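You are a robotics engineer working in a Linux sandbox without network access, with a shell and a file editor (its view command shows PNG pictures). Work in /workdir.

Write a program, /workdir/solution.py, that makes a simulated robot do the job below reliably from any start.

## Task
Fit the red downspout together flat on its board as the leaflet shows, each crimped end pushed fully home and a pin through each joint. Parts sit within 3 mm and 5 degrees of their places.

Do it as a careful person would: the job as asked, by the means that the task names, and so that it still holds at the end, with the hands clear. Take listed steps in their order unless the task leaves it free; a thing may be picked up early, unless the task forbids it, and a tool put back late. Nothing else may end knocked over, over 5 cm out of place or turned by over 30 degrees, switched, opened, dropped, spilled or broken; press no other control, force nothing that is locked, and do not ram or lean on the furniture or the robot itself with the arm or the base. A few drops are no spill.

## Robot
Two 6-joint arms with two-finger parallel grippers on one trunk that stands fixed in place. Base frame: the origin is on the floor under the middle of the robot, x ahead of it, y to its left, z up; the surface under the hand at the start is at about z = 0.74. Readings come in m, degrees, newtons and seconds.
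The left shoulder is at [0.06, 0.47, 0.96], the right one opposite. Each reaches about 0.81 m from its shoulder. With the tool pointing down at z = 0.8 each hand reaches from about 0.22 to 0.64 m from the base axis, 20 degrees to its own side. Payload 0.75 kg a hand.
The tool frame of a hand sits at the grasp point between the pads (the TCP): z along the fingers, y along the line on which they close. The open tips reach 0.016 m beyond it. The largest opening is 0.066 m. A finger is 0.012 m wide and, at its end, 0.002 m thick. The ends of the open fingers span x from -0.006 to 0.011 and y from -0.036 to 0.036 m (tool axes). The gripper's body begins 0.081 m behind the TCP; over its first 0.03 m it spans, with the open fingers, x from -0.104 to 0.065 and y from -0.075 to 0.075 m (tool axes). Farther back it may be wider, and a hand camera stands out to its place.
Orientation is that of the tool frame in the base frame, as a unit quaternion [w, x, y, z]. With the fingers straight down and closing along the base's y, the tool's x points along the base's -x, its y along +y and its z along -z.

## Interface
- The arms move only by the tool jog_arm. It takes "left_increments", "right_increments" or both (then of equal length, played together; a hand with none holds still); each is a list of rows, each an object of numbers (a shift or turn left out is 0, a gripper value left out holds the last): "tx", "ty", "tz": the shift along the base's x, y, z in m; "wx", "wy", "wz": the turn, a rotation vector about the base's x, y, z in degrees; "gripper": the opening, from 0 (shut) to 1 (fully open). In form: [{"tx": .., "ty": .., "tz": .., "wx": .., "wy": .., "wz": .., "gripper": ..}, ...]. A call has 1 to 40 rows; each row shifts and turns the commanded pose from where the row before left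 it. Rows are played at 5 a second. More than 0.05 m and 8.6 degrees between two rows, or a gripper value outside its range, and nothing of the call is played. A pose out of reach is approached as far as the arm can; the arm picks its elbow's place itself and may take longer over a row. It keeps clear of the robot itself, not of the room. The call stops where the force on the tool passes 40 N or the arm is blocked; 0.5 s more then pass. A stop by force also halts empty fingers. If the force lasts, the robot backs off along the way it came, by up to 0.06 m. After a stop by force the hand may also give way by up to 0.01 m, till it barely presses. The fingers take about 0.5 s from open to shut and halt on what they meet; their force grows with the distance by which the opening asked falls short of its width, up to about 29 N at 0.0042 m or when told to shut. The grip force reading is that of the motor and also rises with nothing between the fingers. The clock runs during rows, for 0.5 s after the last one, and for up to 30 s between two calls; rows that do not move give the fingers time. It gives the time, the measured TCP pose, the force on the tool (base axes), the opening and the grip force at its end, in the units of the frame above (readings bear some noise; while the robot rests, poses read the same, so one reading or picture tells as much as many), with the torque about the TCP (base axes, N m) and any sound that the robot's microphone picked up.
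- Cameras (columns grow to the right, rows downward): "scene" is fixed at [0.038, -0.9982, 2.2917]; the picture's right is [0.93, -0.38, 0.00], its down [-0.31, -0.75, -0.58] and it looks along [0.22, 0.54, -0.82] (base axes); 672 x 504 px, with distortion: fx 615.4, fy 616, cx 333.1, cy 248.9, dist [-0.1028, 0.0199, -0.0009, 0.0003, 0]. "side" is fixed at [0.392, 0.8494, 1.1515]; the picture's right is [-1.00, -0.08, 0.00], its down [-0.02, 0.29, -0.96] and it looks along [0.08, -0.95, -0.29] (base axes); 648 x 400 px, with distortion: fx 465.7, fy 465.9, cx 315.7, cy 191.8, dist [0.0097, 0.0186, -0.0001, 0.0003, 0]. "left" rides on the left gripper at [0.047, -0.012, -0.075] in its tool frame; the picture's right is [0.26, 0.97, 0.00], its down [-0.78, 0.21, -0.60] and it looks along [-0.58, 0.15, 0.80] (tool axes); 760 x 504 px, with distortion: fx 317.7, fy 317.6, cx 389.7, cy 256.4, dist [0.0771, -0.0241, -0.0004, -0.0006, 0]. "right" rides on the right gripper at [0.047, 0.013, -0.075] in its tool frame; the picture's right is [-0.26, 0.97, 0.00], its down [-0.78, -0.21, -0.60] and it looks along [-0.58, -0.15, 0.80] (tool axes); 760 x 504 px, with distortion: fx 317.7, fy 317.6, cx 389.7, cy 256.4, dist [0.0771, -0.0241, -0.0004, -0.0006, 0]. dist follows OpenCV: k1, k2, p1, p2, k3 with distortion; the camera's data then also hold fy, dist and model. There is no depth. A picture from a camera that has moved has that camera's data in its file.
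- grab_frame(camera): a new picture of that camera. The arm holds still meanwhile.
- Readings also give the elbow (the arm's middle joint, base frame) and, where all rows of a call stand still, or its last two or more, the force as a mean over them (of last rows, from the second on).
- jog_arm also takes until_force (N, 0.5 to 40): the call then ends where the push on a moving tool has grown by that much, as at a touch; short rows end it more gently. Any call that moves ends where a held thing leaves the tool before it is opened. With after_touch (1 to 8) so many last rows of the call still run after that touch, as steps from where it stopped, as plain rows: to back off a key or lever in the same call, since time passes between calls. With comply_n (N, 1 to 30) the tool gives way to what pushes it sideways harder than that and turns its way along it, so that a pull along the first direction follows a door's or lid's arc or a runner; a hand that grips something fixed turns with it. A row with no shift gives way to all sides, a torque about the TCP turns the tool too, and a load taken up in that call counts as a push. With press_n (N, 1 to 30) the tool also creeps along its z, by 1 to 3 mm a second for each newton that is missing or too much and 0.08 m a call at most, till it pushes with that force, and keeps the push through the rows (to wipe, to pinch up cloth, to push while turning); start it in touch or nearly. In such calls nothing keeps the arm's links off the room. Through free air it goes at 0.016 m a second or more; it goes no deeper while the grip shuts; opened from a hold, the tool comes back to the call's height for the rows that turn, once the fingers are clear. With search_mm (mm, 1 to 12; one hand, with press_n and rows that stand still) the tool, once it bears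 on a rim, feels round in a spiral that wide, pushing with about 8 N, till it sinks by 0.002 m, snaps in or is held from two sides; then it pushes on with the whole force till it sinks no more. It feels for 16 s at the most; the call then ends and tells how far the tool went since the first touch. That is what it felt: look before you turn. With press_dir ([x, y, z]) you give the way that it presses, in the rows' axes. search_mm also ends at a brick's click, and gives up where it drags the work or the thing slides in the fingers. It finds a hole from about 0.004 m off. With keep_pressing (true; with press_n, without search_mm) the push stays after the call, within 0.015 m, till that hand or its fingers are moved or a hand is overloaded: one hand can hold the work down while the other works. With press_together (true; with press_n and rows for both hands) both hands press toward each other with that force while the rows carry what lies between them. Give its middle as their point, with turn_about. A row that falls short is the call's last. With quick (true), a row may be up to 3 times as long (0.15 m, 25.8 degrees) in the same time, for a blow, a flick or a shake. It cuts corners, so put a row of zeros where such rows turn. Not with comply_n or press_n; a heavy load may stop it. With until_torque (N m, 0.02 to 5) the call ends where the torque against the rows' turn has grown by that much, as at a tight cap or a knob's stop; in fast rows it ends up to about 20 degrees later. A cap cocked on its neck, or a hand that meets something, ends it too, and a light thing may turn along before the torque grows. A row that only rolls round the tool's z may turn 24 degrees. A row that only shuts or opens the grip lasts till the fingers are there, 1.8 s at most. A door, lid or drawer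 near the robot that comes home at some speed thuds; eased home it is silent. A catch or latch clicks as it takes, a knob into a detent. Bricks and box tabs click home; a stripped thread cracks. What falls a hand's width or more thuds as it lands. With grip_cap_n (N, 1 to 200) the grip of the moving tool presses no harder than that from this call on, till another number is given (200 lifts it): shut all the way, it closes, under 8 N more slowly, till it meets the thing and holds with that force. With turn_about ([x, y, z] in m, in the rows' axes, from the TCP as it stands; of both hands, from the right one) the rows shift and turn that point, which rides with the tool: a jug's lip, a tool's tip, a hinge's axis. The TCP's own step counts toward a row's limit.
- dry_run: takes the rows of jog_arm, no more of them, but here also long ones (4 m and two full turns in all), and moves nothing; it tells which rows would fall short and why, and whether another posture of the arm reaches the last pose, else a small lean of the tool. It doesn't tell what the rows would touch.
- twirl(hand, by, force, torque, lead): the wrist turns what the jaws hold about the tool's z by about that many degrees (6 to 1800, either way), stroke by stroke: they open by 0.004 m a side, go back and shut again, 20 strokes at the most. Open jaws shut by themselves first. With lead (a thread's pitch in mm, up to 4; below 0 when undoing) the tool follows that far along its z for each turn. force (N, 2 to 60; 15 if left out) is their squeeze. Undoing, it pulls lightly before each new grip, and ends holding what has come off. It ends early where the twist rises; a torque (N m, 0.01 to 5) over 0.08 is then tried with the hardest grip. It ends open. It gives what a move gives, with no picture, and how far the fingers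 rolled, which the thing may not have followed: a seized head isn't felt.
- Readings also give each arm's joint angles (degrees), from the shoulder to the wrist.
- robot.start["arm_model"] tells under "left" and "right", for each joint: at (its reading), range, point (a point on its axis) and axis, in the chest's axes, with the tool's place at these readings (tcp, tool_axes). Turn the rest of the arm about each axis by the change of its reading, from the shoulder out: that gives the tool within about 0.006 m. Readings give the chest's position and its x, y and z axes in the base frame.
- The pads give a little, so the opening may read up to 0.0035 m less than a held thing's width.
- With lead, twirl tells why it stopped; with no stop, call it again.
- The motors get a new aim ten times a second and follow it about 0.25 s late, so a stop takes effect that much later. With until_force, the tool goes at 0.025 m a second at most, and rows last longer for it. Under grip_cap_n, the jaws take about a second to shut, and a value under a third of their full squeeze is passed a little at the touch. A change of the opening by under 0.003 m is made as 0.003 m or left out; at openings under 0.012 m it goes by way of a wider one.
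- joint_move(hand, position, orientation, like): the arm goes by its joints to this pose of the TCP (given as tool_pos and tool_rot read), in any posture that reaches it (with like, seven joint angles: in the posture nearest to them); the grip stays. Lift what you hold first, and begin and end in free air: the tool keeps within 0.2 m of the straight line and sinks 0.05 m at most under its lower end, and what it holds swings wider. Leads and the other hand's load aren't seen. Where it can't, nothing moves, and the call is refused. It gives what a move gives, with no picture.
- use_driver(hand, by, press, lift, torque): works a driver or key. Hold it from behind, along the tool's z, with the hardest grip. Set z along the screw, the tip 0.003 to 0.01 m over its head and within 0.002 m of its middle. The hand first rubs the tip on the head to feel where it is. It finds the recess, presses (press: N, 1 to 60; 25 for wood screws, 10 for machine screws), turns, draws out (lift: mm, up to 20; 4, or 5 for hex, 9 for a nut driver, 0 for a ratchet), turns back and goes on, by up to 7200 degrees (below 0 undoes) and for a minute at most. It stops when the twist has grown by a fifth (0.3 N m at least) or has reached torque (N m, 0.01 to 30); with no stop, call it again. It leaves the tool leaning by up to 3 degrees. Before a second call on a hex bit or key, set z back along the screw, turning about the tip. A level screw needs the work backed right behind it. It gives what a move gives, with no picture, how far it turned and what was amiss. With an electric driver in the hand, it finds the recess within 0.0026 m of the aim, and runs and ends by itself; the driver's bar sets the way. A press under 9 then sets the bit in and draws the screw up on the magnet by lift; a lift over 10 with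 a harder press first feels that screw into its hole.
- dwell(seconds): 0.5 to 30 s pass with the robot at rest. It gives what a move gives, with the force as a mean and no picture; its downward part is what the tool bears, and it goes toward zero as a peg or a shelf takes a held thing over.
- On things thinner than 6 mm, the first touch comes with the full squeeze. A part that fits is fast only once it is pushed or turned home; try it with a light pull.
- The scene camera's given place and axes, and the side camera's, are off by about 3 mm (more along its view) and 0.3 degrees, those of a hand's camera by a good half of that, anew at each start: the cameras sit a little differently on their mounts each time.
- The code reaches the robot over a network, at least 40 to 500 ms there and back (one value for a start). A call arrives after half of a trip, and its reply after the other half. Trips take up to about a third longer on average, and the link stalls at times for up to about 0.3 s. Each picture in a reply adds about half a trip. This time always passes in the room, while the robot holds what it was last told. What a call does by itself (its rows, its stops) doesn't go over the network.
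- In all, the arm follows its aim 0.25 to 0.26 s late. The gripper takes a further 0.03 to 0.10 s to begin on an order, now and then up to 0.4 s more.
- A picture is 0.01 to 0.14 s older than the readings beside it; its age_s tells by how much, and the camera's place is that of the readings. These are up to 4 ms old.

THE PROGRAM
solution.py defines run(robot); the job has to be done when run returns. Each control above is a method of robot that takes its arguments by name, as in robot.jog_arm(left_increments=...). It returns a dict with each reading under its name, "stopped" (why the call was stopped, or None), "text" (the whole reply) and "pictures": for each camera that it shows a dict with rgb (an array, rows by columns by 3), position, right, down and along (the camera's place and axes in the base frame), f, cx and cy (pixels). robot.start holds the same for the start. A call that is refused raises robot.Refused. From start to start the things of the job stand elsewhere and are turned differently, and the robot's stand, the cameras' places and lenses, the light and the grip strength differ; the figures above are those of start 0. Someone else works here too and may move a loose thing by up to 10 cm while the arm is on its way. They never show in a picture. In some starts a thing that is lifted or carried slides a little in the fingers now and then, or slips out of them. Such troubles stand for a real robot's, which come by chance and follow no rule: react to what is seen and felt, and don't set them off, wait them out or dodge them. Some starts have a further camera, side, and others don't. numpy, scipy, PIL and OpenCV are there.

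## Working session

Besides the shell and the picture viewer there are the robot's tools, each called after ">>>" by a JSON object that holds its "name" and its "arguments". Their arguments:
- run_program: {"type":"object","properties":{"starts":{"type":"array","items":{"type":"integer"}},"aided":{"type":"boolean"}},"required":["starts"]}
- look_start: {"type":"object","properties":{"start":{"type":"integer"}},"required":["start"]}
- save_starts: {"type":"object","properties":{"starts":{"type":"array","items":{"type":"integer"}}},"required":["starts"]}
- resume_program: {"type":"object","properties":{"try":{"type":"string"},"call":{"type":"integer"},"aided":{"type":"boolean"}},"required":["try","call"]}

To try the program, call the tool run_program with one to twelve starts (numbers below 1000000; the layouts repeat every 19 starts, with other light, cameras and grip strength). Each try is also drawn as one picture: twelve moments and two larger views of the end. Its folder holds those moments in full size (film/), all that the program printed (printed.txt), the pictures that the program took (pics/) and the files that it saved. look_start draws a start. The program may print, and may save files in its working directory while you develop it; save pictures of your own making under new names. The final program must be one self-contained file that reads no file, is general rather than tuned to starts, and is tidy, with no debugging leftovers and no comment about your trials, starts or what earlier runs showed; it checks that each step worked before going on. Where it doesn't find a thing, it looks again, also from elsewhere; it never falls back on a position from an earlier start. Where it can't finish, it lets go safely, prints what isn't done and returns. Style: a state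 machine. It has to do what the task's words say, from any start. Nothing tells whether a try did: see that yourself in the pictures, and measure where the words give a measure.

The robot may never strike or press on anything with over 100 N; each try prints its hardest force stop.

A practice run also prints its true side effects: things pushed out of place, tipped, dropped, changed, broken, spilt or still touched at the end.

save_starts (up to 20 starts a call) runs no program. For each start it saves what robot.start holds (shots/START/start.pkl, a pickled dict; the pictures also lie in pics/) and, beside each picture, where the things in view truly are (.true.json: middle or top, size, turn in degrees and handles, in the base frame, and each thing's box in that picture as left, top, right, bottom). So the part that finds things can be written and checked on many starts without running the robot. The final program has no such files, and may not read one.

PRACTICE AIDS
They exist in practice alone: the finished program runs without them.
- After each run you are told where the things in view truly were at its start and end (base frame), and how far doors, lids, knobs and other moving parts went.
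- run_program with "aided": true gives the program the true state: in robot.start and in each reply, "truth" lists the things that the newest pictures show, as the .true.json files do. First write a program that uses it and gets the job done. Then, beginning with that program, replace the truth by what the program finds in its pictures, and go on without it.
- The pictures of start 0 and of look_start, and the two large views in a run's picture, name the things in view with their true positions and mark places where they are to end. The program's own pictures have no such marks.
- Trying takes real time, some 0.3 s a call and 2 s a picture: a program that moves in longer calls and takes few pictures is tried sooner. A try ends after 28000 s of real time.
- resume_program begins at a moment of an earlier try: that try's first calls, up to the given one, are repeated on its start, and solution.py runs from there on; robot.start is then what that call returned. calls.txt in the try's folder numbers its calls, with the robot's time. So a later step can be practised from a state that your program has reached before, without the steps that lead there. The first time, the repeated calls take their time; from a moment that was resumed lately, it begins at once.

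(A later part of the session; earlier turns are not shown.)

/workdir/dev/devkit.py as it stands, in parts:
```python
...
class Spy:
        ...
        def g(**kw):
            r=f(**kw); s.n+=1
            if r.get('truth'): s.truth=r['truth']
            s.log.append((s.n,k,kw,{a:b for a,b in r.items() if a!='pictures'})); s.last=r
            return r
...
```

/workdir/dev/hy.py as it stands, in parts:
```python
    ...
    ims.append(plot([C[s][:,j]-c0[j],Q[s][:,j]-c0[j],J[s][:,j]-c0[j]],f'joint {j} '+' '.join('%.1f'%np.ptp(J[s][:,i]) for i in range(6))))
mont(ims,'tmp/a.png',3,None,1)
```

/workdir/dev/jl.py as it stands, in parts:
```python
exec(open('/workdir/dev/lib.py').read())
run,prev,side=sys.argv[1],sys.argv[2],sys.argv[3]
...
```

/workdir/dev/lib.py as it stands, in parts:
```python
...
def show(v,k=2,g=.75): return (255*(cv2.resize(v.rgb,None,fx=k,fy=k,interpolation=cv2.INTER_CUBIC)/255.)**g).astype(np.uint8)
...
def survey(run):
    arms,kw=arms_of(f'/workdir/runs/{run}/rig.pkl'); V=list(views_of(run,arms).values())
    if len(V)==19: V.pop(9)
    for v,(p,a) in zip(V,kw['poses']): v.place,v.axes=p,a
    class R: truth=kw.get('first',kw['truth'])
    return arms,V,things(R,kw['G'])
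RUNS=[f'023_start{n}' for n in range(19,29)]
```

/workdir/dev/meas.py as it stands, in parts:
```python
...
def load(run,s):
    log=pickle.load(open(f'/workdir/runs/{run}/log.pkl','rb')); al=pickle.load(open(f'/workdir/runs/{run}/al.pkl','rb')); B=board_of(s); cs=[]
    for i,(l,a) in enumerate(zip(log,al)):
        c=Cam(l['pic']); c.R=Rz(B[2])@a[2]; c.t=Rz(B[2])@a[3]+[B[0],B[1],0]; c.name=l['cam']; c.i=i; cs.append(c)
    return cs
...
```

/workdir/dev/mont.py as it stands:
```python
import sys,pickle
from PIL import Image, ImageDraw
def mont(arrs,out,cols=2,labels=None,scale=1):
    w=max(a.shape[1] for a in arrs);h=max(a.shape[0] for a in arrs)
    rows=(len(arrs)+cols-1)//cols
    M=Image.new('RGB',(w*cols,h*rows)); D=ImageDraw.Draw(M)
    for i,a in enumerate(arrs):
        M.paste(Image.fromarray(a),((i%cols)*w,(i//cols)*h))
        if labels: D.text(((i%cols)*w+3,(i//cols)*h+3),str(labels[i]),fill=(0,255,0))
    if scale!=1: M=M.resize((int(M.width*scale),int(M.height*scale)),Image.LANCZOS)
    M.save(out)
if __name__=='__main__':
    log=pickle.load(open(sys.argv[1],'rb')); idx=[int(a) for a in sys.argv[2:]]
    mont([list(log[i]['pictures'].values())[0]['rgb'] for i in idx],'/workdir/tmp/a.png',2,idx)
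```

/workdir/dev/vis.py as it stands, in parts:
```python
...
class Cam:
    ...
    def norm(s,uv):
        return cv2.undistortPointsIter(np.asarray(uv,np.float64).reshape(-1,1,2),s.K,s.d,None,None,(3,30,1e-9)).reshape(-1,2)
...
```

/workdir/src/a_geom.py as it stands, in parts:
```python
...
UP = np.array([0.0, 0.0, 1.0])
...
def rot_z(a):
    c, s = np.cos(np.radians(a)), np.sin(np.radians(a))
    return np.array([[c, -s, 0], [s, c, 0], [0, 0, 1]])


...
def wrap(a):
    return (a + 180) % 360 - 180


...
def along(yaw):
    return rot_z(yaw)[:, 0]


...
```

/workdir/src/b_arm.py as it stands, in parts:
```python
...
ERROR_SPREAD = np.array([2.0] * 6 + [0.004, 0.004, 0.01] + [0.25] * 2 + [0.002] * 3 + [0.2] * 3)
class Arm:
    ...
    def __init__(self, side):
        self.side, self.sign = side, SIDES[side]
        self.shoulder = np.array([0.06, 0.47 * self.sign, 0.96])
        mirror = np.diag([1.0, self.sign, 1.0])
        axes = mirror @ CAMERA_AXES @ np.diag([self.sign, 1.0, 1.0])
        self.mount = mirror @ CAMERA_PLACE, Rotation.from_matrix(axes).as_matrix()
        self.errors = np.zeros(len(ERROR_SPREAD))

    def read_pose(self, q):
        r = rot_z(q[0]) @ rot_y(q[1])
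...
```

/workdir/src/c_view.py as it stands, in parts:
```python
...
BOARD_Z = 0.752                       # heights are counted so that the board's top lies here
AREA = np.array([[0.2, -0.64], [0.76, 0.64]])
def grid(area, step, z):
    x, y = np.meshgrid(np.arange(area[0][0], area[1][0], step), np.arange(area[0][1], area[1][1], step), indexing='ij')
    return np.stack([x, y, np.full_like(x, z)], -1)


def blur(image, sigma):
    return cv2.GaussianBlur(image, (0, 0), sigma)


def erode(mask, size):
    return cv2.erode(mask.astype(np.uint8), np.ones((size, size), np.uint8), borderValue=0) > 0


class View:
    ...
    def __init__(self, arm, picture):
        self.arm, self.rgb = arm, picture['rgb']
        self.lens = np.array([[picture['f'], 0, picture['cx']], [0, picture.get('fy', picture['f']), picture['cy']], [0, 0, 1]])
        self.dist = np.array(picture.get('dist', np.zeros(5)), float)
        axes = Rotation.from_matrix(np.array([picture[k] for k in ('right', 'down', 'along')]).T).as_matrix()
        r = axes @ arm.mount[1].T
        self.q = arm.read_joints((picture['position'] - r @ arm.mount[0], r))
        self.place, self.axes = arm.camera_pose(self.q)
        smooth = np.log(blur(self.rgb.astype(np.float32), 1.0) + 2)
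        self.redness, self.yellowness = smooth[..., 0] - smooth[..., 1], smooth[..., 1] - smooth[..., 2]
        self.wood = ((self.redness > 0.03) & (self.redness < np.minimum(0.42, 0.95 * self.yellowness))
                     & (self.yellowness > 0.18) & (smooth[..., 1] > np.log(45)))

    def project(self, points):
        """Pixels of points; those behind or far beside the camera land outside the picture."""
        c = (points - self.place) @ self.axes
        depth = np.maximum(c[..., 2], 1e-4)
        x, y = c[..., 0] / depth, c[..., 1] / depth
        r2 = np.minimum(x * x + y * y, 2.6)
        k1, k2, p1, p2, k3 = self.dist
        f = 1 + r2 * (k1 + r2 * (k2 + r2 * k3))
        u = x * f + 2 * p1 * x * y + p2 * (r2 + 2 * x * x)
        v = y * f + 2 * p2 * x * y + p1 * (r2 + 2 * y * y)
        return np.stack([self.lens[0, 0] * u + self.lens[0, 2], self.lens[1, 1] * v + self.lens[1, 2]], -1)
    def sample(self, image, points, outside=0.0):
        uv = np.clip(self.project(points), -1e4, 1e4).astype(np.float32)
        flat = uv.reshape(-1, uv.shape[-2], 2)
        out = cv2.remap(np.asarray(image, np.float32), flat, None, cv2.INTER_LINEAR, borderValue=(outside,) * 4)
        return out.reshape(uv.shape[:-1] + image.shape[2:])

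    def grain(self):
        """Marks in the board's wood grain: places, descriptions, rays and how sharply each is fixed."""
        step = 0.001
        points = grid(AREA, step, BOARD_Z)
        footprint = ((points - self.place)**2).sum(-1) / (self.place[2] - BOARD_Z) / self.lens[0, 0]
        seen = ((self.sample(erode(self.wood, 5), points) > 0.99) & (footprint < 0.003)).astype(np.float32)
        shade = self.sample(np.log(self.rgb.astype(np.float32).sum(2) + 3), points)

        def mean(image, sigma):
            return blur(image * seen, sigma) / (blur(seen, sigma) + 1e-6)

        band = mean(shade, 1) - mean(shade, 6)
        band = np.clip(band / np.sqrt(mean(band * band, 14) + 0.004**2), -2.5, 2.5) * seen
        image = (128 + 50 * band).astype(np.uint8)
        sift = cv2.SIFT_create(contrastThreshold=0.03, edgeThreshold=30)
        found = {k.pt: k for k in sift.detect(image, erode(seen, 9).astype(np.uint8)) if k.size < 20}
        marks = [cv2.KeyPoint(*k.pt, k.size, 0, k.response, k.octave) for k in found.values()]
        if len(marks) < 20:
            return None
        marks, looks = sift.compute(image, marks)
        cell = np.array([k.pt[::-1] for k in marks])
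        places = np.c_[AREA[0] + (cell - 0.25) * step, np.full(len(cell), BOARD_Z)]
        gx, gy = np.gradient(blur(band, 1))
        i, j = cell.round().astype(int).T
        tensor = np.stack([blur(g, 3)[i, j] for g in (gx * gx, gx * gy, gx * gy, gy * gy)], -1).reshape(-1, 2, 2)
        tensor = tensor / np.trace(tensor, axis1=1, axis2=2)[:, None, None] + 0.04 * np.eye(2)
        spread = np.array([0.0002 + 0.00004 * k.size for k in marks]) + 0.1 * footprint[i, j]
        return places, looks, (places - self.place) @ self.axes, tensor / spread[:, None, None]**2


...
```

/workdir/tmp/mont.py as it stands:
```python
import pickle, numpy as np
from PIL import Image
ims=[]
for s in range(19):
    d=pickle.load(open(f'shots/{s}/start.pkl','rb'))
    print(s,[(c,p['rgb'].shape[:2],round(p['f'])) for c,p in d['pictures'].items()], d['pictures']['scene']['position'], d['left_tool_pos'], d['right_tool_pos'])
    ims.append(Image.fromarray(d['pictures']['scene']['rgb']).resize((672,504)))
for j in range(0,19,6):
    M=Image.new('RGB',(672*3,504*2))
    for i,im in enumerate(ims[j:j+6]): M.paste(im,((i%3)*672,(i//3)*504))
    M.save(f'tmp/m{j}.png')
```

```bash
cd /workdir; cat > src/e_kit.py <<'EOF'
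# ---------------------------------------------------------------- the kit
# What lies flat has a place: x, y and yaw. A part's place is that of its mouth, looking down the pipe.

BOARD_HALF = np.array([0.18, 0.45])
RACK_PLACE, RACK_HALF, RACK_HEIGHT = np.array([-0.1442, -0.0544, 0.0]), np.array([0.015, 0.106]), 0.018
HALF_WIDTH, HALF_HEIGHT, CORNER = 0.0285, 0.04, 0.014       # the pipes' section
TOP_Z = BOARD_Z + 2 * HALF_HEIGHT
CRIMP, CRIMP_STEP, CRIMP_TAPER = 0.028, 0.002, 0.004
BEND_START, BEND_RADIUS, BEND_ANGLE = 0.04, 0.055, 75.0
BEND_END = BEND_START + np.radians(BEND_ANGLE) * BEND_RADIUS
HOLE_INSET, HOLE_RADIUS, HOLE_Z = 0.014, 0.00275, TOP_Z - 0.0015
PIN_RADIUS, PIN_BODY, PIN_SHANK, PIN_BUTTON = 0.0065, 0.022, 0.015, 0.005
PIN_Z = BOARD_Z + PIN_RADIUS


def to_world(place, points):
    """Points, or places, given relative to a place; heights are kept."""
    return np.asarray(points, float) @ rot_z(place[2]).T + [place[0], place[1], 0]


def to_local(place, points):
    return (np.asarray(points, float) - [place[0], place[1], 0]) @ rot_z(place[2])


def compose(a, b):
    return to_world(a, b) + [0, 0, a[2]]


def relative(a, b):
    """Place b as seen from place a."""
    return np.r_[to_local(a, b)[:2], wrap(b[2] - a[2])]


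def invert(a):
    return relative(a, np.zeros(3))


def box_distance(a, b):
    """Signed distance to a corner, from the signed distances to its two faces."""
    return np.hypot(np.maximum(a, 0), np.maximum(b, 0)) + np.minimum(np.maximum(a, b), 0)


class Part:
    """A pipe or an elbow: length runs from the mouth to the crimp's shoulder, bend is 1 to the left."""

    def __init__(self, name, length, bend=0):
        self.name, self.length, self.bend = name, length, bend
        self.place = None

    def station(self, s):
        """Place of the middle line at s from the mouth."""
        if not self.bend or s < BEND_START:
            return np.array([s, 0.0, 0.0])
        a = min((s - BEND_START) / BEND_RADIUS, np.radians(BEND_ANGLE))
        arc = [BEND_START + BEND_RADIUS * np.sin(a), self.bend * BEND_RADIUS * (1 - np.cos(a)), self.bend * np.degrees(a)]
        return compose(arc, [max(0.0, s - BEND_END), 0, 0])

    def distance(self, points, place=None):
        """Signed distance of points from the part's hull."""
        p = to_local(self.place if place is None else place, points)
        s, n = p[..., 0], p[..., 1]
        if self.bend:
            x, y = s - BEND_START, BEND_RADIUS - n * self.bend
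            a = np.arctan2(x, y)
            a = np.clip(np.where(a < -2.5, np.pi, a), 0, np.radians(BEND_ANGLE))
            s = BEND_START + BEND_RADIUS * a + x * np.cos(a) - y * np.sin(a)
            n = BEND_RADIUS - x * np.sin(a) - y * np.cos(a)
        beyond = s - self.length
        slim = CORNER + CRIMP_STEP * np.clip(beyond / 0.002, 0, 1) + CRIMP_TAPER * np.clip(beyond / CRIMP, 0, 1)
        height = np.abs(p[..., 2] - BOARD_Z - HALF_HEIGHT)
        section = box_distance(np.abs(n) - HALF_WIDTH + slim, height - HALF_HEIGHT + slim) - CORNER
        return box_distance(section, np.maximum(-s, beyond - CRIMP))

    def points(self, offsets, z, step=0.012, inset=0.0):
        """Points in the part's own axes on lines along it."""
        end = self.length + CRIMP - inset
        stations = [self.station(s) for s in np.linspace(inset, end, 2 + int(end / step))]
        return np.concatenate([to_world(st, [[0, n, z] for n in offsets]) for st in stations])

    def hole(self, place=None):
        return to_world(self.place if place is None else place, [HOLE_INSET, 0, HOLE_Z])


def make_kit():
    """The parts in the way that water runs through them."""
    elbow = BEND_END + 0.027
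    return [Part('top elbow', elbow, 1), Part('short pipe', 0.07), Part('second elbow', elbow, -1),
            Part('long pipe', 0.17), Part('bottom elbow', elbow, -1), Part('medium pipe', 0.11)]


EOF
cat > src/f_find.py <<'EOF'
# ---------------------------------------------------------------- finding things

def sweep(evidence, step, stamp, reach, yaws):
    """Best score, and its place in the evidence's axes, of a stamp (a function of points) turned to each yaw."""
    side = int(reach / step)
    points = grid([[-(side + 0.01) * step] * 2, [(side + 0.5) * step] * 2], step, BOARD_Z + HALF_HEIGHT)
    best = -np.inf, None
    for yaw in yaws:
        score = cv2.filter2D(evidence.astype(np.float32), -1, stamp(points @ rot_z(yaw)).astype(np.float32),
                             borderType=cv2.BORDER_CONSTANT)
        cell = np.unravel_index(score.argmax(), score.shape)
        if score[cell] > best[0]:
            best = score[cell], np.r_[np.array(cell) * step, yaw]
    return best


def find_board(views):
    step = 0.004
    points = grid(AREA, step, BOARD_Z)
    wood = sum(v.sample(v.wood, points) for v in views)
    other = sum(v.sample(v.open & ~v.wood, points) for v in views)
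    evidence = (wood - other) / (wood + other + 0.5)
    score, place = sweep(evidence, step, lambda p: np.clip((BOARD_HALF - np.abs(p[..., :2])).min(-1) / step + 0.5, 0, 1),
                         0.5, np.arange(-12, 12.1, 0.5))
    return place + np.r_[AREA[0], 0] if score * step**2 > 2 * BOARD_HALF.prod() else None


def on_board(board, points):
    """How far points lie inside the board's edge."""
    return (BOARD_HALF - np.abs(to_local(board, points)[..., :2])).min(-1)


def grazing(part, place, origins, slopes):
    """How far rays pass by a part; slopes are their runs for a unit of height."""
    heights = np.linspace(BOARD_Z, TOP_Z, 21) + np.zeros((len(origins), 1))
    for _ in range(2):
        d = part.distance(origins[:, None] + (heights - origins[:, 2:])[..., None] * slopes[:, None], place)
        heights = np.take_along_axis(heights, d.argmin(1)[:, None], 1) + np.linspace(-0.003, 0.003, 7)
    return d.min(1)


def find_hole(view, part, place):
    """Where a view shows the hole at a part's mouth, and how sharply, or None."""
    step, middle = 0.0004, part.hole(place)
    sight = view.place - middle
    pixel = np.linalg.norm(sight) / view.lens[0, 0]
    if sight[2] < 0.5 * np.linalg.norm(sight) or pixel > 0.0012:
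        return None
    points = to_world(place, grid([[-0.01, -0.008], [0.0101, 0.0081]], step, HOLE_Z) + [HOLE_INSET, 0, 0])
    if view.sample(view.red, points).mean() < 0.4 or view.sample(np.ones(view.red.shape), points).min() < 1:
        return None
    patch = view.sample(view.rgb, points)
    ribs = np.median(patch, axis=0)
    dark = 1 - patch[..., 0] / (ribs[..., 0] + 1)
    wood = (patch[..., 1] - patch[..., 2] - ribs[..., 1] + ribs[..., 2]) / (ribs[..., 0] + 1) * 3
    odd = np.clip(np.maximum(dark, wood) / 0.5, 0, 1)
    radius = np.hypot(*np.mgrid[-13:14, -13:14]) * step
    disc, ring = radius < HOLE_RADIUS, (radius > HOLE_RADIUS + 0.001) & (radius < 0.0053)
    score = cv2.filter2D(odd, -1, disc / disc.sum() - ring / ring.sum(), borderType=cv2.BORDER_REPLICATE)[10:-10, 9:-9]
    if score.max() < 0.45:
        return None
    spot = points[10:-10, 9:-9].reshape(-1, 3)[score.argmax()]
    weight = np.clip(odd - 0.3, 0, 0.4) * (np.linalg.norm(points - spot, axis=-1) < HOLE_RADIUS + 0.0015)
    spread = 0.0002 + 0.3 * pixel * (sight @ sight) / sight[2]**2
    return np.tensordot(weight, points, 2) / weight.sum(), spread


def fit_part(part, place, views, others, reach=0.012):
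    """Fits a part to the red outlines and to its hole. Returns the place, the outline's support and the holes seen."""
    origins, slopes, pixels = (np.concatenate(a) for a in zip(*(v.outline() for v in views)))
    middle = to_world(place, np.r_[part.station(part.length / 2)[:2], BOARD_Z + HALF_HEIGHT])
    passing = origins + (middle[2] - origins[:, 2:]) * slopes - middle
    keep = np.flatnonzero(np.linalg.norm(np.cross(passing, slopes), axis=1) < 0.14 * np.linalg.norm(slopes, axis=1))
    keep = keep[np.abs(grazing(part, place, origins[keep], slopes[keep])) < reach * 1.5]
    for other in others:
        keep = keep[np.abs(grazing(other, other.place, origins[keep], slopes[keep])) > 0.002]
    keep = keep[::1 + len(keep) // 500]
    origins, slopes = origins[keep], slopes[keep]
    blurred = 0.0004 + pixels[keep] * np.linalg.norm(origins - middle, axis=1)
    nudges, holes = np.diag([0.0004, 0.0004, 0.3]), []
    for stage, scale in enumerate(np.r_[np.geomspace(reach, 0.001, 5), 0.001, 0.001]):
        miss = grazing(part, place, origins, slopes)
        slope = np.stack([grazing(part, place + n, origins, slopes) - miss for n in nudges], 1)
        spread = np.maximum(blurred, scale)
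        weight = (1 + (miss / spread / 1.5)**2)**-2 / spread**2
        weight *= min(1.0, 15 / ((weight * spread**2).sum() + 1e-9))
        normal, pull = (slope.T * weight) @ slope + 0.002 * np.eye(3), -(slope.T * weight) @ miss
        if stage == 5:
            holes = [h for h in (find_hole(v, part, place) for v in views) if h]
        for spot, spread in holes:
            slope = np.stack([part.hole(place + n) - part.hole(place) for n in nudges], 1)
            normal, pull = normal + slope.T @ slope / spread**2, pull + slope.T @ (spot - part.hole(place)) / spread**2
        place = place + nudges @ np.linalg.solve(normal, pull)
    miss = grazing(part, place, origins, slopes)
    return place, (1 / (1 + (miss / blurred)**2)).sum() / (len(miss) + 15), len(holes)


def redness_on_top(part, place, views):
    """The share of a part's top that the views show red, and how many tops' worth of it they show."""
    points = to_world(place, part.points([-0.016, 0, 0.016], TOP_Z - 0.004, inset=0.005))[None]
    red = sum(v.sample(v.red, points).mean() for v in views)
    bare = sum(v.sample(v.open & ~v.glare, points).mean() for v in views)
    return red / (red + bare + 1e-9), red + bare


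def occupancy(views, board, known):
    """A map of the board: 1 where a part stands that is none of the known ones, -1 where nothing does."""
    points = grid(AREA, 0.004, TOP_Z - 0.004)
    red = sum(v.sample(v.red, points) for v in views)
    free = sum(np.max([v.sample(v.open & ~v.glare, points)] + [v.sample(v.wood, points - UP * z) for z in (0.03, 0.06)], 0)
               for v in views)
    taken = np.where(on_board(board, points) > -0.02, (red - 2 * free) / (red + 2 * free + 1), -0.5)
    for part in known:
        taken[part.distance(points - UP * HALF_HEIGHT) < 0.003] = -0.5
    return taken


def search_part(part, views, board, known):
    """Looks for a part all over the board. Returns its place or None."""
    step, taken = 0.004, occupancy(views, board, known)
    middle = part.station((part.length + CRIMP) / 2)

    def stamp(points):
        d = part.distance(points, invert(middle))
        return (d < 0) / (d < 0).sum() - 0.3 * ((d > 0.008) & (d < 0.016)) / (d < 0).sum()

    for _ in range(3):
        score, first = sweep(taken, step, stamp, 0.125, np.arange(0, 360, 6))
        if score < 0.3:
            return None
        first[:2] += AREA[0]
        twin = Part('', part.length, -part.bend)
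        turned = compose(first, invert(middle))
        turned = compose(compose(turned, part.station(part.length + CRIMP)), [0, 0, 180])
        fits = [fit_part(part, compose(first, invert(middle)), views, known, 0.014), fit_part(twin, turned, views, known, 0.014)]
        fits = [fit_part(shape, fit[0], views, known, 0.006) for shape, fit in zip((part, twin), fits)]
        merit = [support + 0.03 * min(holes, 3) for _, support, holes in fits]
        best = int(np.argmax(merit))
        print('   ', part.name, round(float(score), 2), [(round(f[1], 2), f[2]) for f in fits])
        if (best == 0 or not part.bend) and merit[best] > 0.45 and redness_on_top(part, fits[best][0], views)[0] > 0.8:
            return fits[best][0]
        taken[(part, twin)[best].distance(grid(AREA, step, BOARD_Z + HALF_HEIGHT), fits[best][0]) < 0.003] = -0.5
    return None


EOF
python - <<'EOF'
s=open('/workdir/src/c_view.py').read()
s=s.replace('''(smooth[..., 1] > np.log(45)))
''','''(smooth[..., 1] > np.log(45)))
        if self.wood.sum() > 8000:
            arm.tint = np.median(self.redness[self.wood]), np.median(self.yellowness[self.wood]), np.median(smooth[self.wood, 0])
        self.redness -= arm.tint[0]
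        self.yellowness -= arm.tint[1]
        light = smooth[..., 0] - arm.tint[2]
        self.wood &= (self.redness < 0.2) & (self.yellowness > -0.12)
        self.red = (self.redness - self.yellowness > 0.35) & (self.redness > 0.1) & (light > -1.6)
        self.open = ~self.red & (light > -0.6)
        self.glare = self.open & (blur(self.red.astype(np.float32), 4) > 0.3) & ~self.wood
        self.edge = None
''')
s=s.replace('''    def grain(self):''','''    def outline(self):
        """Rays along which red meets the board: origins, runs for a unit of height, and a pixel's angle."""
        if self.edge is None:
            red = blur(self.red.astype(np.float32), 1.5)
            v, u = np.nonzero(self.red & ~erode(self.red, 3))
            out = -np.stack([g[v, u] for g in np.gradient(red)[::-1]], 1)
            steep = np.linalg.norm(out, axis=1)
            out, uv = out / (steep[:, None] + 1e-9), np.c_[u, v].astype(float)

            def beside(image, by):
                return cv2.remap(np.asarray(image, np.float32), (uv + out * by).astype(np.float32)[None, :32000], None, cv2.INTER_LINEAR)[0]

            keep = np.flatnonzero((steep[:32000] > 0.15) & (beside(self.wood, 3) > 0.5) & (beside(self.wood, 5) > 0.5)) if len(uv) else []
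            rays = cv2.undistortPoints(np.r_[[[0, 0]], uv[keep]][:, None], self.lens, self.dist)[1:, 0]
            rays = np.c_[rays, np.ones(len(rays))] @ self.axes.T
            rays = rays[rays[:, 2] < -0.3 * np.linalg.norm(rays, axis=1)]
            self.edge = self.place + 0 * rays, rays / rays[:, 2:], np.full(len(rays), 1 / self.lens[0, 0])
        return self.edge

    def grain(self):''')
open('/workdir/src/c_view.py','w').write(s)
s=open('/workdir/src/b_arm.py').read()
s=s.replace('''        self.errors = np.zeros(len(ERROR_SPREAD))
''','''        self.errors = np.zeros(len(ERROR_SPREAD))
        self.tint = 0.19, 0.31, np.log(160)       # how its camera shows the board: redness, yellowness, light
''')
open('/workdir/src/b_arm.py','w').write(s)
EOF
cat >> dev/lib.py <<'EOF'
def true_places(T):
    out=[]
    for t in T:
        if 'red' in t['name'] and ('pipe' in t['name'] or 'elbow' in t['name']):
            k,m,a=part(t); out.append((k,t['size'][0],np.r_[m[:2],a]))
    return out
def true_of(p,place,T):
    c=[q for k,l,q in true_places(T) if k==p.bend and (k or abs(l-p.length-CRIMP)<.01)]
    return min(c,key=lambda q:np.linalg.norm(q[:2]-place[:2]))
EOF
cat > dev/t1.py <<'EOF'
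exec(open('/workdir/dev/lib.py').read())
ims=[]
for run in (RUNS if len(sys.argv)<2 else [f'023_start{n}' for n in sys.argv[1:]]):
    arms,V,T=survey(run); t0=time.time(); b=find_board(V); B=[t for t in T if 'board' in t['name']][0]
    print(run,'board',relative([*B['p'][:2],B['a']+90],b)*[1e3,1e3,1],round(time.time()-t0,1))
    ims.append(cv2.resize(((occupancy(V,b,[])+1)*127).astype(np.uint8),None,fx=2,fy=2,interpolation=0)[...,None].repeat(3,2))
    kit=make_kit(); known=[]
    for i in (3,2,4,0,5,1):
        p=kit[i]; t0=time.time(); p.place=search_part(p,V,b,known)
        if p.place is None: print(p.name,'NOT FOUND'); continue
        known.append(p); print(p.name,(relative(true_of(p,p.place,T),p.place)*[1e3,1e3,1]).round(1),round(time.time()-t0,1))
mont(ims,'tmp/a.png',2,None,1)
EOF
python dev/t1.py 19 21 23 24
```

```text
023_start19 board [-0.6555  1.7386  0.0255] 0.4
    long pipe 0.95 [(np.float64(0.7), 3), (np.float64(0.43), 2)]
long pipe [-0.2  2.4 -0.7] 0.5
    second elbow 0.94 [(np.float64(0.57), 2), (np.float64(0.37), 3)]
second elbow [ 0.4  0.2 -0.4] 0.5
    bottom elbow 0.93 [(np.float64(0.7), 0), (np.float64(0.31), 2)]
bottom elbow [ 0.1  3.6 -1.4] 0.5
    top elbow 0.71 [(np.float64(0.67), 2), (np.float64(0.42), 0)]
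top elbow [-0.4  0.7  1. ] 0.6
    medium pipe 0.54 [(np.float64(0.7), 1), (np.float64(0.48), 1)]
medium pipe [ 1.5  0.1 -0. ] 0.4
    short pipe 0.77 [(np.float64(0.63), 4), (np.float64(0.31), 2)]
short pipe [1.6 0.5 0.2] 0.6
023_start21 board [-1.468  -0.5583 -0.1257] 0.4
    long pipe 0.93 [(np.float64(0.73), 6), (np.float64(0.6), 1)]
long pipe [1.7 0.9 0.3] 0.5
    second elbow 0.92 [(np.float64(0.61), 3), (np.float64(0.34), 2)]
second elbow [ 0.8  1.5 -1.5] 0.5
    bottom elbow 0.85 [(np.float64(0.65), 1), (np.float64(0.42), 1)]
bottom elbow [ 0.4  0.1 -0.7] 0.5
    top elbow 0.69 [(np.float64(0.62), 2), (np.float64(0.35), 1)]
top elbow [-0.4  0.1  1. ] 0.5
    medium pipe 0.57 [(np.float64(0.7), 4), (np.float64(0.44), 5)]
medium pipe [ 1.3  0.3 -0.6] 0.6
    short pipe 0.79 [(np.float64(0.68), 4), (np.float64(0.35), 4)]
short pipe [ 0.6 -1.2  0.4] 0.6
023_start23 board [-0.8043  0.6287  0.1993] 0.4
    long pipe 0.88 [(np.float64(0.68), 3), (np.float64(0.31), 2)]
long pipe [ 0.9  1.  -0.2] 0.5
    second elbow 0.91 [(np.float64(0.56), 3), (np.float64(0.4), 3)]
second elbow [ 0.1  0.3 -1. ] 0.5
    bottom elbow 0.9 [(np.float64(0.66), 2), (np.float64(0.44), 3)]
bottom elbow [ 0.9  1.7 -0.8] 0.5
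    top elbow 0.4 [(np.float64(0.67), 1), (np.float64(0.52), 0)]
top elbow [0.1 0.1 1. ] 0.5
    medium pipe 0.48 [(np.float64(0.57), 4), (np.float64(0.7), 0)]
medium pipe [-334.8  245.8   23.1] 0.5
    short pipe 0.35 [(np.float64(0.54), 0), (np.float64(0.68), 1)]
short pipe [ 174.2 -357.4  -24. ] 0.4
023_start24 board [0.8947 1.2585 0.0013] 0.4
    long pipe 0.92 [(np.float64(0.73), 2), (np.float64(0.39), 2)]
long pipe [ 1.4  1.8 -0.2] 0.5
    second elbow 0.93 [(np.float64(0.69), 0), (np.float64(0.31), 2)]
second elbow [ 0.6  3.9 -1.3] 0.5
    bottom elbow 0.93 [(np.float64(0.57), 2), (np.float64(0.35), 3)]
bottom elbow [ 0.3  0.2 -0.6] 0.5
    top elbow 0.66 [(np.float64(0.7), 2), (np.float64(0.54), 0)]
top elbow [-0.9 -0.4  1.8] 0.5
    medium pipe 0.67 [(np.float64(0.7), 2), (np.float64(0.45), 1)]
medium pipe [ 1.2  1.2 -0.6] 0.5
    short pipe 0.73 [(np.float64(0.67), 6), (np.float64(0.35), 2)]
short pipe [ 1.   0.6 -0.4] 0.6
```

View /workdir/tmp/a.png

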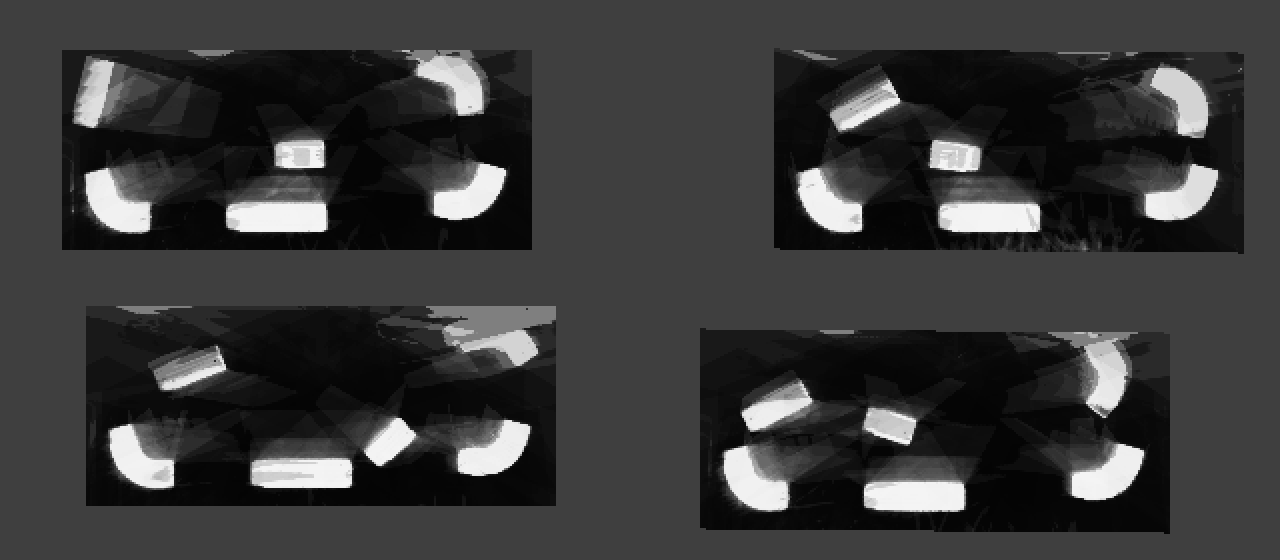

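```bash
cd /workdir; cat > dev/t2.py <<'EOF'
exec(open('/workdir/dev/lib.py').read())
from scipy.optimize import least_squares
data=[]
for run in RUNS:
    arms,V,T=survey(run); O,S,PX=(np.concatenate(a) for a in zip(*(v.outline() for v in V)))
    P=[]
    for k,l,q in true_places(T):
        p=Part('',BEND_END+.027 if k else l-CRIMP,k); p.place=q; P.append(p)
    for p in P:
        others=[o for o in P if o is not p]; pl,sup,nh=fit_part(p,p.place,V,others,.005)
        keep=np.flatnonzero(np.abs(grazing(p,pl,O,S))<.004)
        for o in others: keep=keep[np.abs(grazing(o,o.place,O[keep],S[keep]))>.003]
        keep=keep[::1+len(keep)//400]
        holes=[(h[0],h[1],v.place) for h,v in((find_hole(v,p,pl),v) for v in V) if h]
        t=[t for t in T if 'red' in t['name']][P.index(p)]
        data.append((p.bend,p.length,pl,O[keep],S[keep],holes,t['p'],t['a']))
pickle.dump(data,open('tmp/shape.pkl','wb'))
EOF
python dev/t2.py; cat > dev/t3.py <<'EOF'
exec(open('/workdir/dev/lib.py').read())
data=pickle.load(open('tmp/shape.pkl','rb'))
names='BEND_START BEND_RADIUS BEND_ANGLE EXIT CORNER CRIMP_STEP CRIMP_TAPER BULGE BIAS HOLE_INSET HZ HALF_WIDTH'.split()
x=np.array([.04,.055,75,.027,.014,.002,.004,.001,0,.014,.8305,.0285]); st=np.array([.001,.001,1,.001,.001,.0005,.0005,.0005,.3,.0005,.0005,.0003])*.5
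prior=np.array([.01,.01,.001,.01,.005,.003,.003,.003,1,.002,.002,.00001]); x0=x.copy()
base=Part.distance
def dist(self,points,place=None):
    d=base(self,points,place)
    if self.bend:
        p=to_local(place,points); a=np.arctan2(p[...,0]-BEND_START,BEND_RADIUS-p[...,1]*self.bend)
        d=d-BULGE*np.clip(np.minimum(a,np.radians(BEND_ANGLE)-a)/.1,0,1)
    return d
Part.distance=dist
def res(x,d,pl):
    globals().update(zip(names,x)); globals()['BEND_END']=BEND_START+np.radians(BEND_ANGLE)*BEND_RADIUS
    p=Part('',BEND_END+EXIT if d[0] else d[1],d[0]); px=np.linalg.norm(d[3]-np.r_[pl[:2],.79],axis=1)/318
    r=(grazing(p,pl,d[3],d[4])-BIAS*px)/(.0003+px*.6)
    hs=[((c+(h-c)*(HZ-c[2])/(h[2]-c[2]))-to_world(pl,[HOLE_INSET,0,0]))[:2]/s*2 for h,s,c in d[5]]
    return np.concatenate([r]+hs)
PL=[d[2].copy() for d in data]
for it in range(6):
    N=np.diag((st/prior)**2); g=-(st/prior)*((x-x0)/prior); back=[]; tot=0
    for d,pl in zip(data,PL):
        r=res(x,d,pl); w=1/(1+(r/2)**2); tot+=np.log(1+(r/2)**2).sum()
        A=np.stack([res(x+n,d,pl)-r for n in np.diag(st)],1); Bm=np.stack([res(x,d,pl+n)-r for n in np.diag([.0004,.0004,.3])],1)
        C=np.linalg.inv((Bm.T*w)@Bm); E=(A.T*w)@Bm; b=-(Bm.T*w)@r
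        N+=(A.T*w)@A-E@C@E.T; g+=-(A.T*w)@r-E@C@b; back.append((C,E,b))
    dx=np.linalg.solve(N,g); x=x+dx*st
    for pl,(C,E,b) in zip(PL,back): pl+=np.array([.0004,.0004,.3])*(C@(b-E.T@dx))
    print(round(tot),dict(zip(names,x.round(4).tolist())))
for k in(0,1):
    o=np.array([relative([*d[6][:2],d[7]],pl)*[1e3,1e3*(d[0] or 1),d[0] or 1]+[0 if k else (d[1]+CRIMP)*500,0,0] for d,pl in zip(data,PL) if abs(d[0])==k]); print(k,o.mean(0),o.std(0))
r=np.concatenate([res(x,d,pl)[len(d[3]):]*np.repeat([h[1] for h in d[5]],2)/2 for d,pl in zip(data,PL)]); print('holes',len(r)/2,np.percentile(abs(r)*1e3,[50,90,99,100]))
EOF
python dev/t3.py
```

```text
7186 {'BEND_START': 0.0391, 'BEND_RADIUS': 0.0567, 'BEND_ANGLE': 74.9999, 'EXIT': 0.0259, 'CORNER': 0.0129, 'CRIMP_STEP': 0.0008, 'CRIMP_TAPER': 0.004, 'BULGE': -0.0005, 'BIAS': -0.8704, 'HOLE_INSET': 0.0148, 'HZ': 0.8305, 'HALF_WIDTH': 0.0285}
2553 {'BEND_START': 0.0376, 'BEND_RADIUS': 0.0585, 'BEND_ANGLE': 74.9999, 'EXIT': 0.0248, 'CORNER': 0.0125, 'CRIMP_STEP': 0.0008, 'CRIMP_TAPER': 0.0034, 'BULGE': -0.0007, 'BIAS': -1.0712, 'HOLE_INSET': 0.0151, 'HZ': 0.8305, 'HALF_WIDTH': 0.0285}
1870 {'BEND_START': 0.0367, 'BEND_RADIUS': 0.0597, 'BEND_ANGLE': 74.9999, 'EXIT': 0.0239, 'CORNER': 0.0123, 'CRIMP_STEP': 0.001, 'CRIMP_TAPER': 0.0029, 'BULGE': -0.0007, 'BIAS': -1.1252, 'HOLE_INSET': 0.0153, 'HZ': 0.8305, 'HALF_WIDTH': 0.0285}
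1704 {'BEND_START': 0.036, 'BEND_RADIUS': 0.0606, 'BEND_ANGLE': 75.0, 'EXIT': 0.0233, 'CORNER': 0.0123, 'CRIMP_STEP': 0.001, 'CRIMP_TAPER': 0.0027, 'BULGE': -0.0007, 'BIAS': -1.1343, 'HOLE_INSET': 0.0153, 'HZ': 0.8305, 'HALF_WIDTH': 0.0285}
1658 {'BEND_START': 0.0356, 'BEND_RADIUS': 0.0612, 'BEND_ANGLE': 75.0, 'EXIT': 0.0229, 'CORNER': 0.0122, 'CRIMP_STEP': 0.001, 'CRIMP_TAPER': 0.0026, 'BULGE': -0.0007, 'BIAS': -1.139, 'HOLE_INSET': 0.0153, 'HZ': 0.8305, 'HALF_WIDTH': 0.0285}
1639 {'BEND_START': 0.0353, 'BEND_RADIUS': 0.0616, 'BEND_ANGLE': 75.0, 'EXIT': 0.0225, 'CORNER': 0.0122, 'CRIMP_STEP': 0.0011, 'CRIMP_TAPER': 0.0026, 'BULGE': -0.0006, 'BIAS': -1.1408, 'HOLE_INSET': 0.0153, 'HZ': 0.8305, 'HALF_WIDTH': 0.0285}
0 [-0.1885  0.3042 -0.1275] [0.8911 0.984  0.2309]
1 [-65.201  -36.6101   0.221 ] [0.9286 1.1969 0.3316]
holes 142.0 [0.2188 0.6919 5.5907 7.4985]
```

```bash
cd /workdir; python - <<'EOF'
s=open('src/e_kit.py').read()
s=s.replace("0.0285, 0.04, 0.014 ","0.0285, 0.04, 0.012 ").replace("0.028, 0.002, 0.004","0.028, 0.0011, 0.0026").replace("0.04, 0.055, 75.0","0.035, 0.062, 75.0").replace("0.014, 0.00275","0.015, 0.00275").replace("BEND_END + 0.027","BEND_END + 0.0222")
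open('src/e_kit.py','w').write(s)
s=open('src/c_view.py').read()
s=s.replace("np.r_[[[0, 0]], uv[keep]]","np.r_[[[0, 0]], (uv + 1.14 * out)[keep]]")
s=s.replace("        self.edge = None\n","        self.orange = (self.redness > 0.16) & (self.yellowness > 0.11) & (light > -1.3)\n        self.lit = ~self.red & (light > -1.1)\n        self.edge = None\n")
open('src/c_view.py','w').write(s)
s=open('src/f_find.py').read()
a=s.index('def sweep('); b=s.index('def find_board')
s=s[:a]+'''def sweep(evidence, step, stamp, reach, yaws):
    """Lays a stamp (a function of points) on each cell at each yaw. Returns each cell's best score and yaw."""
    side = int(reach / step)
    points = grid([[-side * step] * 2, [(side + 0.5) * step] * 2], step, BOARD_Z + HALF_HEIGHT)
    best, turn = np.full(evidence.shape, -np.inf), np.zeros(evidence.shape)
    for yaw in yaws:
        score = cv2.filter2D(evidence.astype(np.float32), -1, stamp(points @ rot_z(yaw)).astype(np.float32),
                             borderType=cv2.BORDER_CONSTANT)
        turn[score > best] = yaw
        best = np.maximum(best, score)
    return best, turn


def peaks(score, turn, points, least, apart, most):
    """The best scores of a sweep, and their places."""
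    found, score = [], score.copy()
    while len(found) < most and score.max() > least:
        cell = np.unravel_index(score.argmax(), score.shape)
        found.append((score[cell], np.r_[points[cell][:2], turn[cell]]))
        score[np.linalg.norm(points - points[cell], axis=-1) < apart] = -np.inf
    return found


def soft(inside, step):
    return np.clip(inside / step + 0.5, 0, 1)


'''+s[b:]
a=s.index("    score, place = sweep(evidence"); b=s.index('def on_board')
s=s[:a]+'''    swept = sweep(evidence * step**2, step, lambda p: soft((BOARD_HALF - np.abs(p[..., :2])).min(-1), step), 0.5, np.arange(-12, 12.1, 0.5))
    found = peaks(*swept, points, 1.5 * BOARD_HALF.prod(), 1, 1)
    return found[0][1] if found else None


'''+s[b:]
a=s.index('def fit_part'); b=s.index('def redness_on_top')
s=s[:a]+'''def fit_part(part, place, views, others, reach):
    """Fits a part to the red outlines and to its hole, from a place that is off by up to reach.

    Returns the place, the count of outline rays that it explains less those that it blocks, and the holes seen."""
    origins, slopes, pixels = (np.concatenate(a) for a in zip(*(v.outline() for v in views)))
    middle = to_world(place, np.r_[part.station(part.length / 2)[:2], BOARD_Z + HALF_HEIGHT])
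    passing = origins + (middle[2] - origins[:, 2:]) * slopes - middle
    keep = np.flatnonzero(np.linalg.norm(np.cross(passing, slopes), axis=1) < 0.14 * np.linalg.norm(slopes, axis=1))
    keep = keep[grazing(part, place, origins[keep], slopes[keep]) < reach * 1.5 + 0.005]
    for other in others:
        keep = keep[np.abs(grazing(other, other.place, origins[keep], slopes[keep])) > 0.002]
    every = 1 + len(keep) // 400
    origins, slopes, pixels = origins[keep[::every]], slopes[keep[::every]], pixels[keep[::every]]
    blurred = 0.0003 + 0.7 * pixels * np.linalg.norm(origins - middle, axis=1)
    nudges, holes = np.diag([0.0004, 0.0004, 0.3]), []
    for stage, scale in enumerate(np.r_[np.geomspace(reach, 0.001, 6), 0.0005, 0.0005, 0.0005]):
        miss = grazing(part, place, origins, slopes)
        slope = np.stack([grazing(part, place + n, origins, slopes) - miss for n in nudges], 1)
        spread = np.maximum(blurred, scale)
        weight = (1 + (miss / spread / 2)**2)**-2
        weight *= min(1.0, 15 / (weight.sum() + 1e-9)) / spread**2
        normal, pull = (slope.T * weight) @ slope + 0.002 * np.eye(3), -(slope.T * weight) @ miss
        if stage == 6:
            holes = [h for h in (find_hole(v, part, place) for v in views) if h]
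            if holes:
                spots = np.array([spot for spot, _ in holes] + [part.hole(place)] * (len(holes) < 3))
                agreed = spots[np.linalg.norm(spots[:, None] - spots, axis=2).sum(1).argmin()]
                holes = [h for h in holes if np.linalg.norm(h[0] - agreed) < 0.0015]
        for spot, spread in holes:
            slope = np.stack([part.hole(place + n) - part.hole(place) for n in nudges], 1)
            normal, pull = normal + slope.T @ slope / spread**2, pull + slope.T @ (spot - part.hole(place)) / spread**2
        place = place + nudges @ np.linalg.solve(normal, pull)
    miss = grazing(part, place, origins, slopes) / blurred
    return place, every * (np.exp(-miss**2 / 3).sum() - 2 * (miss < -3).sum()), len(holes)


'''+s[b:]
a=s.index('def occupancy')
s=s[:a]+'''def occupancy(views, board, known):
    """A map of the board: 1 where a part stands that is none of the known ones, -1 where nothing does."""
    points = grid(AREA, 0.004, TOP_Z - 0.004)
    red = sum(v.sample(v.red, points) for v in views)
    free = sum(np.max([v.sample(v.open & ~v.glare, points)] + [v.sample(v.wood, points - UP * z) for z in (0.03, 0.06)], 0)
               for v in views)
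    taken = np.where(on_board(board, points) > -0.02, (red - 1.5 * free) / (red + 1.5 * free + 1), -0.5)
    for part in known:
        taken[part.distance(points - UP * HALF_HEIGHT) < 0.003] = -0.5
    return points, taken


def search_parts(missing, views, board, known):
    """Looks for parts all over the board; all their shapes compete for each red patch. Sets the places found."""
    points, taken = occupancy(views, board, known)
    rivals = []
    for part in {(p.length, p.bend): p for p in missing}.values():
        mouth = invert(part.station((part.length + CRIMP) / 2))

        def stamp(p):
            d = part.distance(p, mouth)
            return ((d < 0) - 0.3 * ((d > 0.008) & (d < 0.016))) / (d < 0).sum()

        for _, middle in peaks(*sweep(taken, 0.004, stamp, 0.125, np.arange(0, 360, 6)), points, 0.2, 0.08, 7):
            for flip in (0,) if part.bend else (0, 180):
                place = fit_part(part, compose(middle + [0, 0, flip], mouth), views, known, 0.014)[0]
                place, merit, _ = fit_part(part, place, views, known, 0.005)
                if merit > 80 and redness_on_top(part, place, views)[0] > 0.7:
                    rivals.append((merit, part, place))
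    placed = list(known)
    for _, shape, place in sorted(rivals, key=lambda r: -r[0]):
        core = to_world(place, shape.points([0], BOARD_Z + HALF_HEIGHT, inset=CRIMP + 0.005))
        alike = [p for p in missing if (p.length, p.bend) == (shape.length, shape.bend) and p not in placed]
        if alike and all(other.distance(core).min() > 0 for other in placed):
            alike[0].place = place
            placed.append(alike[0])


def pin_stamp(points):
    """What a lying pin adds to the board's yellowness: its body is orange, its shank and button are bright metal."""
    x, y = points[..., 0], np.abs(points[..., 1])
    body = soft(-box_distance(np.abs(x) - PIN_BODY / 2, y - PIN_RADIUS), 0.001)
    around = soft(-box_distance(np.abs(x) - PIN_BODY / 2 - 0.004, y - PIN_RADIUS - 0.005), 0.001) - body
    metal = soft(np.minimum(x + PIN_BODY / 2 + PIN_BUTTON, PIN_BODY / 2 + PIN_SHANK - 0.002 - x), 0.001) * soft(0.002 - y, 0.001)
    return (body - 0.5 * around - 3 * metal * (1 - body)) / body.sum()


def pin_evidence(views, points, parts):
    """The yellowness that the views show round a spot on the board, the nearer ones counting more."""
    total, weights = 0.0, 1e-6
    middle = points.reshape(-1, 3).mean(0)
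    for view in views:
        sight = view.place - middle
        weight = view.sample(view.lit, points) * (sight[2] / (sight @ sight) * 0.2)**3
        for part in parts:
            if weight.any() and grazing(part, part.place, view.place[None], sight[None] / sight[2])[0] < 0.002:
                weight = weight * 0
        total, weights = total + weight * np.clip(view.sample(view.yellowness, points) / 0.3, -1, 1), weights + weight
    return total / (weights + 0.02 * np.max(weights)), weights


def find_pins(views, board, parts):
    """Places of the lying pins that the views show: the middle of the body, and the way to the tip."""
    points = grid(AREA, 0.002, PIN_Z)
    orange = sum(v.sample(v.orange, points) for v in views)
    share = blur(orange / (orange + sum(v.sample(v.wood & ~v.orange, points) for v in views) + 0.2), 2)
    share[on_board(board, points) < 0] = 0
    pins = []
    for _, spot in peaks(share, share * 0, points, 0.3, 0.018, 14):
        patch = grid([spot[:2] - 0.036, spot[:2] + 0.036], 0.0006, PIN_Z)
        evidence = pin_evidence(views, patch, parts)[0]
        near = np.linalg.norm(patch[..., :2] - spot[:2], axis=-1) < 0.009
        score, turn = sweep(evidence, 0.0006, pin_stamp, 0.026, np.arange(0, 360, 3))
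        for merit, place in peaks(np.where(near, score, 0), turn, patch, 0.1, 1, 1):
            if all(np.linalg.norm(place[:2] - p[:2]) > 0.012 for m, p in pins):
                pins.append((merit, place))
    return pins


'''
open('src/f_find.py','w').write(s)
EOF
cat >> dev/lib.py <<'EOF'
def true_pins(T): return [np.r_[(t['p']-.005*along(t['a']+90))[:2],t['a']+90] for t in T if 'pin' in t['name'] and t['tilt']>45]
EOF
cat > dev/t1.py <<'EOF'
exec(open('/workdir/dev/lib.py').read())
for run in (RUNS if len(sys.argv)<2 else sys.argv[1:]):
    arms,V,T=survey(run); t0=time.time(); b=find_board(V); kit=make_kit(); search_parts(kit,V,b,[])
    print(run,round(time.time()-t0),*[(relative(true_of(p,p.place,T),p.place)*[1e3,1e3,1]).round(1) if p.place is not None else 'NONE' for p in kit])
    t0=time.time(); P=find_pins(V,b,[p for p in kit if p.place is not None]); TP=true_pins(T)
    print('    pins',round(time.time()-t0),*[(round(float(m),2),*(relative(min(TP,key=lambda t:np.linalg.norm(t[:2]-p[:2])),p)*[1e3,1e3,1]).round().astype(int).tolist()) for m,p in P])
EOF
python dev/t1.py
```

```text
023_start19 5 [-1.5  0.9 -0.1] [0.5 0.4 0.3] [-0.6  0.1  0.2] [ 0.5  1.2 -0.2] [-0.5  1.7 -0.4] [ 0.7  0.4 -0.3]
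    pins 3 (0.94, 3, 0, 2) (1.18, -2, 0, 0) (1.13, -1, 0, 0) (1.23, -1, 1, 0) (1.18, 1, 0, 0) (0.61, -130, 244, 93)
023_start20 5 [ 0.9 -0.9 -0.1] [ 0.2 -2.4  0.2] [-1.9  0.1 -0.3] [-0.   1.5 -0.2] [-1.4  3.6 -0.1] [-1.2  2.4 -0.2]
    pins 2 (1.21, 0, 1, 0) (1.18, 1, -1, 1) (0.99, 2, 0, -2) (1.13, 1, -1, 1) (1.0, 2, 0, -1)
023_start21 5 [-1.4  0.1  0.6] [-0.4 -1.1  0.1] [-0.6 -0.1 -0. ] [ 0.3  1.  -0.1] [-0.3  1.3 -0.3] [ 0.4  0.3 -0.4]
    pins 3 (1.17, -2, 1, 0) (1.25, 0, 1, -2) (1.24, 1, 1, 0) (1.29, 0, 0, -2) (1.25, 1, 1, -2) (0.57, -202, 429, 78)
023_start22 5 [-1.2  2.5  0.3] [-2.5 -0.  -0.5] [ 2.4 -0.6  0.3] [ 1.8  1.5 -0.1] [ 0.1  1.4 -0.4] [ 0.3  0.3 -0.1]
    pins 3 (1.23, 0, 1, 1) (1.19, 0, 0, -1) (1.04, 3, -1, 0) (1.14, 2, 0, -2) (1.17, 3, 0, 1) (0.57, -107, -292, -157)
023_start23 5 [-0.9  0.2  0.2] [ 0.5  0.3 -1. ] [-1.1  0.2 -0.1] [-0.   0.8 -0. ] [-0.   1.6 -0.1] [ 0.1  0.9 -0.6]
    pins 3 (0.99, 2, -1, 1) (1.08, 0, -1, 0) (1.09, 1, 0, -1) (1.12, 0, 1, 0) (1.2, 1, 0, -1)
023_start24 5 [-1.9 -0.1  0.6] [-0.   0.4 -0. ] [-0.7 -0.   0.2] [ 0.5  1.4 -0.2] [-0.3  2.8 -0.7] [ 0.3  1.3 -0.8]
    pins 2 (1.12, 0, -1, -1) (1.38, -1, 1, 1) (1.14, 2, 0, 0) (1.31, 1, 0, 2) (1.18, 1, -1, 0) (0.6, -466, 117, 131)
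023_start25 5 [-0.2 -0.9  1.2] [-0.4  0.9 -0. ] [-0.5 -0.3 -0. ] [ 0.3  1.1 -0.1] [-0.5  1.  -0.1] [ 1.   0.1 -0.6]
    pins 3 (1.04, -1, 0, 1) (1.19, 1, 1, 0) (1.01, -1, 0, 0) (1.03, 0, -1, -2) (1.13, 1, 0, 0)
023_start26 5 [-0.5 -0.8  0.6] [ 0.3  0.1 -0.3] [-0.9  0.1 -0.1] [ 0.3  1.2 -0.2] [-0.5  1.6 -0.1] [-1.1 -0.8  0.1]
    pins 2 (1.23, -2, 0, 1) (1.07, 1, 0, 1) (1.07, 0, 1, -1) (1.04, 0, -1, 1) (1.01, 0, 0, 1) (0.59, 40, 288, 79)
023_start27 6 [-0.2 -0.8  0.6] [-0.8 -0.8 -0.3] [ 0.5 -0.4  0. ] [ 0.3  1.3 -0.3] [-0.1  2.9 -0.4] [-1.7 -0.1  0.2]
    pins 2 (1.08, 1, 0, 1) (1.15, -1, 1, 0) (1.35, -1, 0, 0) (1.11, 1, 1, -1) (1.2, 0, 0, -1) (0.56, 97, 381, 51)
023_start28 6 [-0.4  0.5 -0.3] NONE [ 0.4 -0.5 -0.1] [ 0.3  1.1 -0.1] [-0.6  1.7 -0.1] NONE
    pins 2 (1.11, 1, -1, 0) (1.17, 1, 0, 2) (1.11, 0, 1, 0) (0.84, 0, 0, 1) (1.08, -1, 0, 0) (0.59, 202, 237, -3)
```

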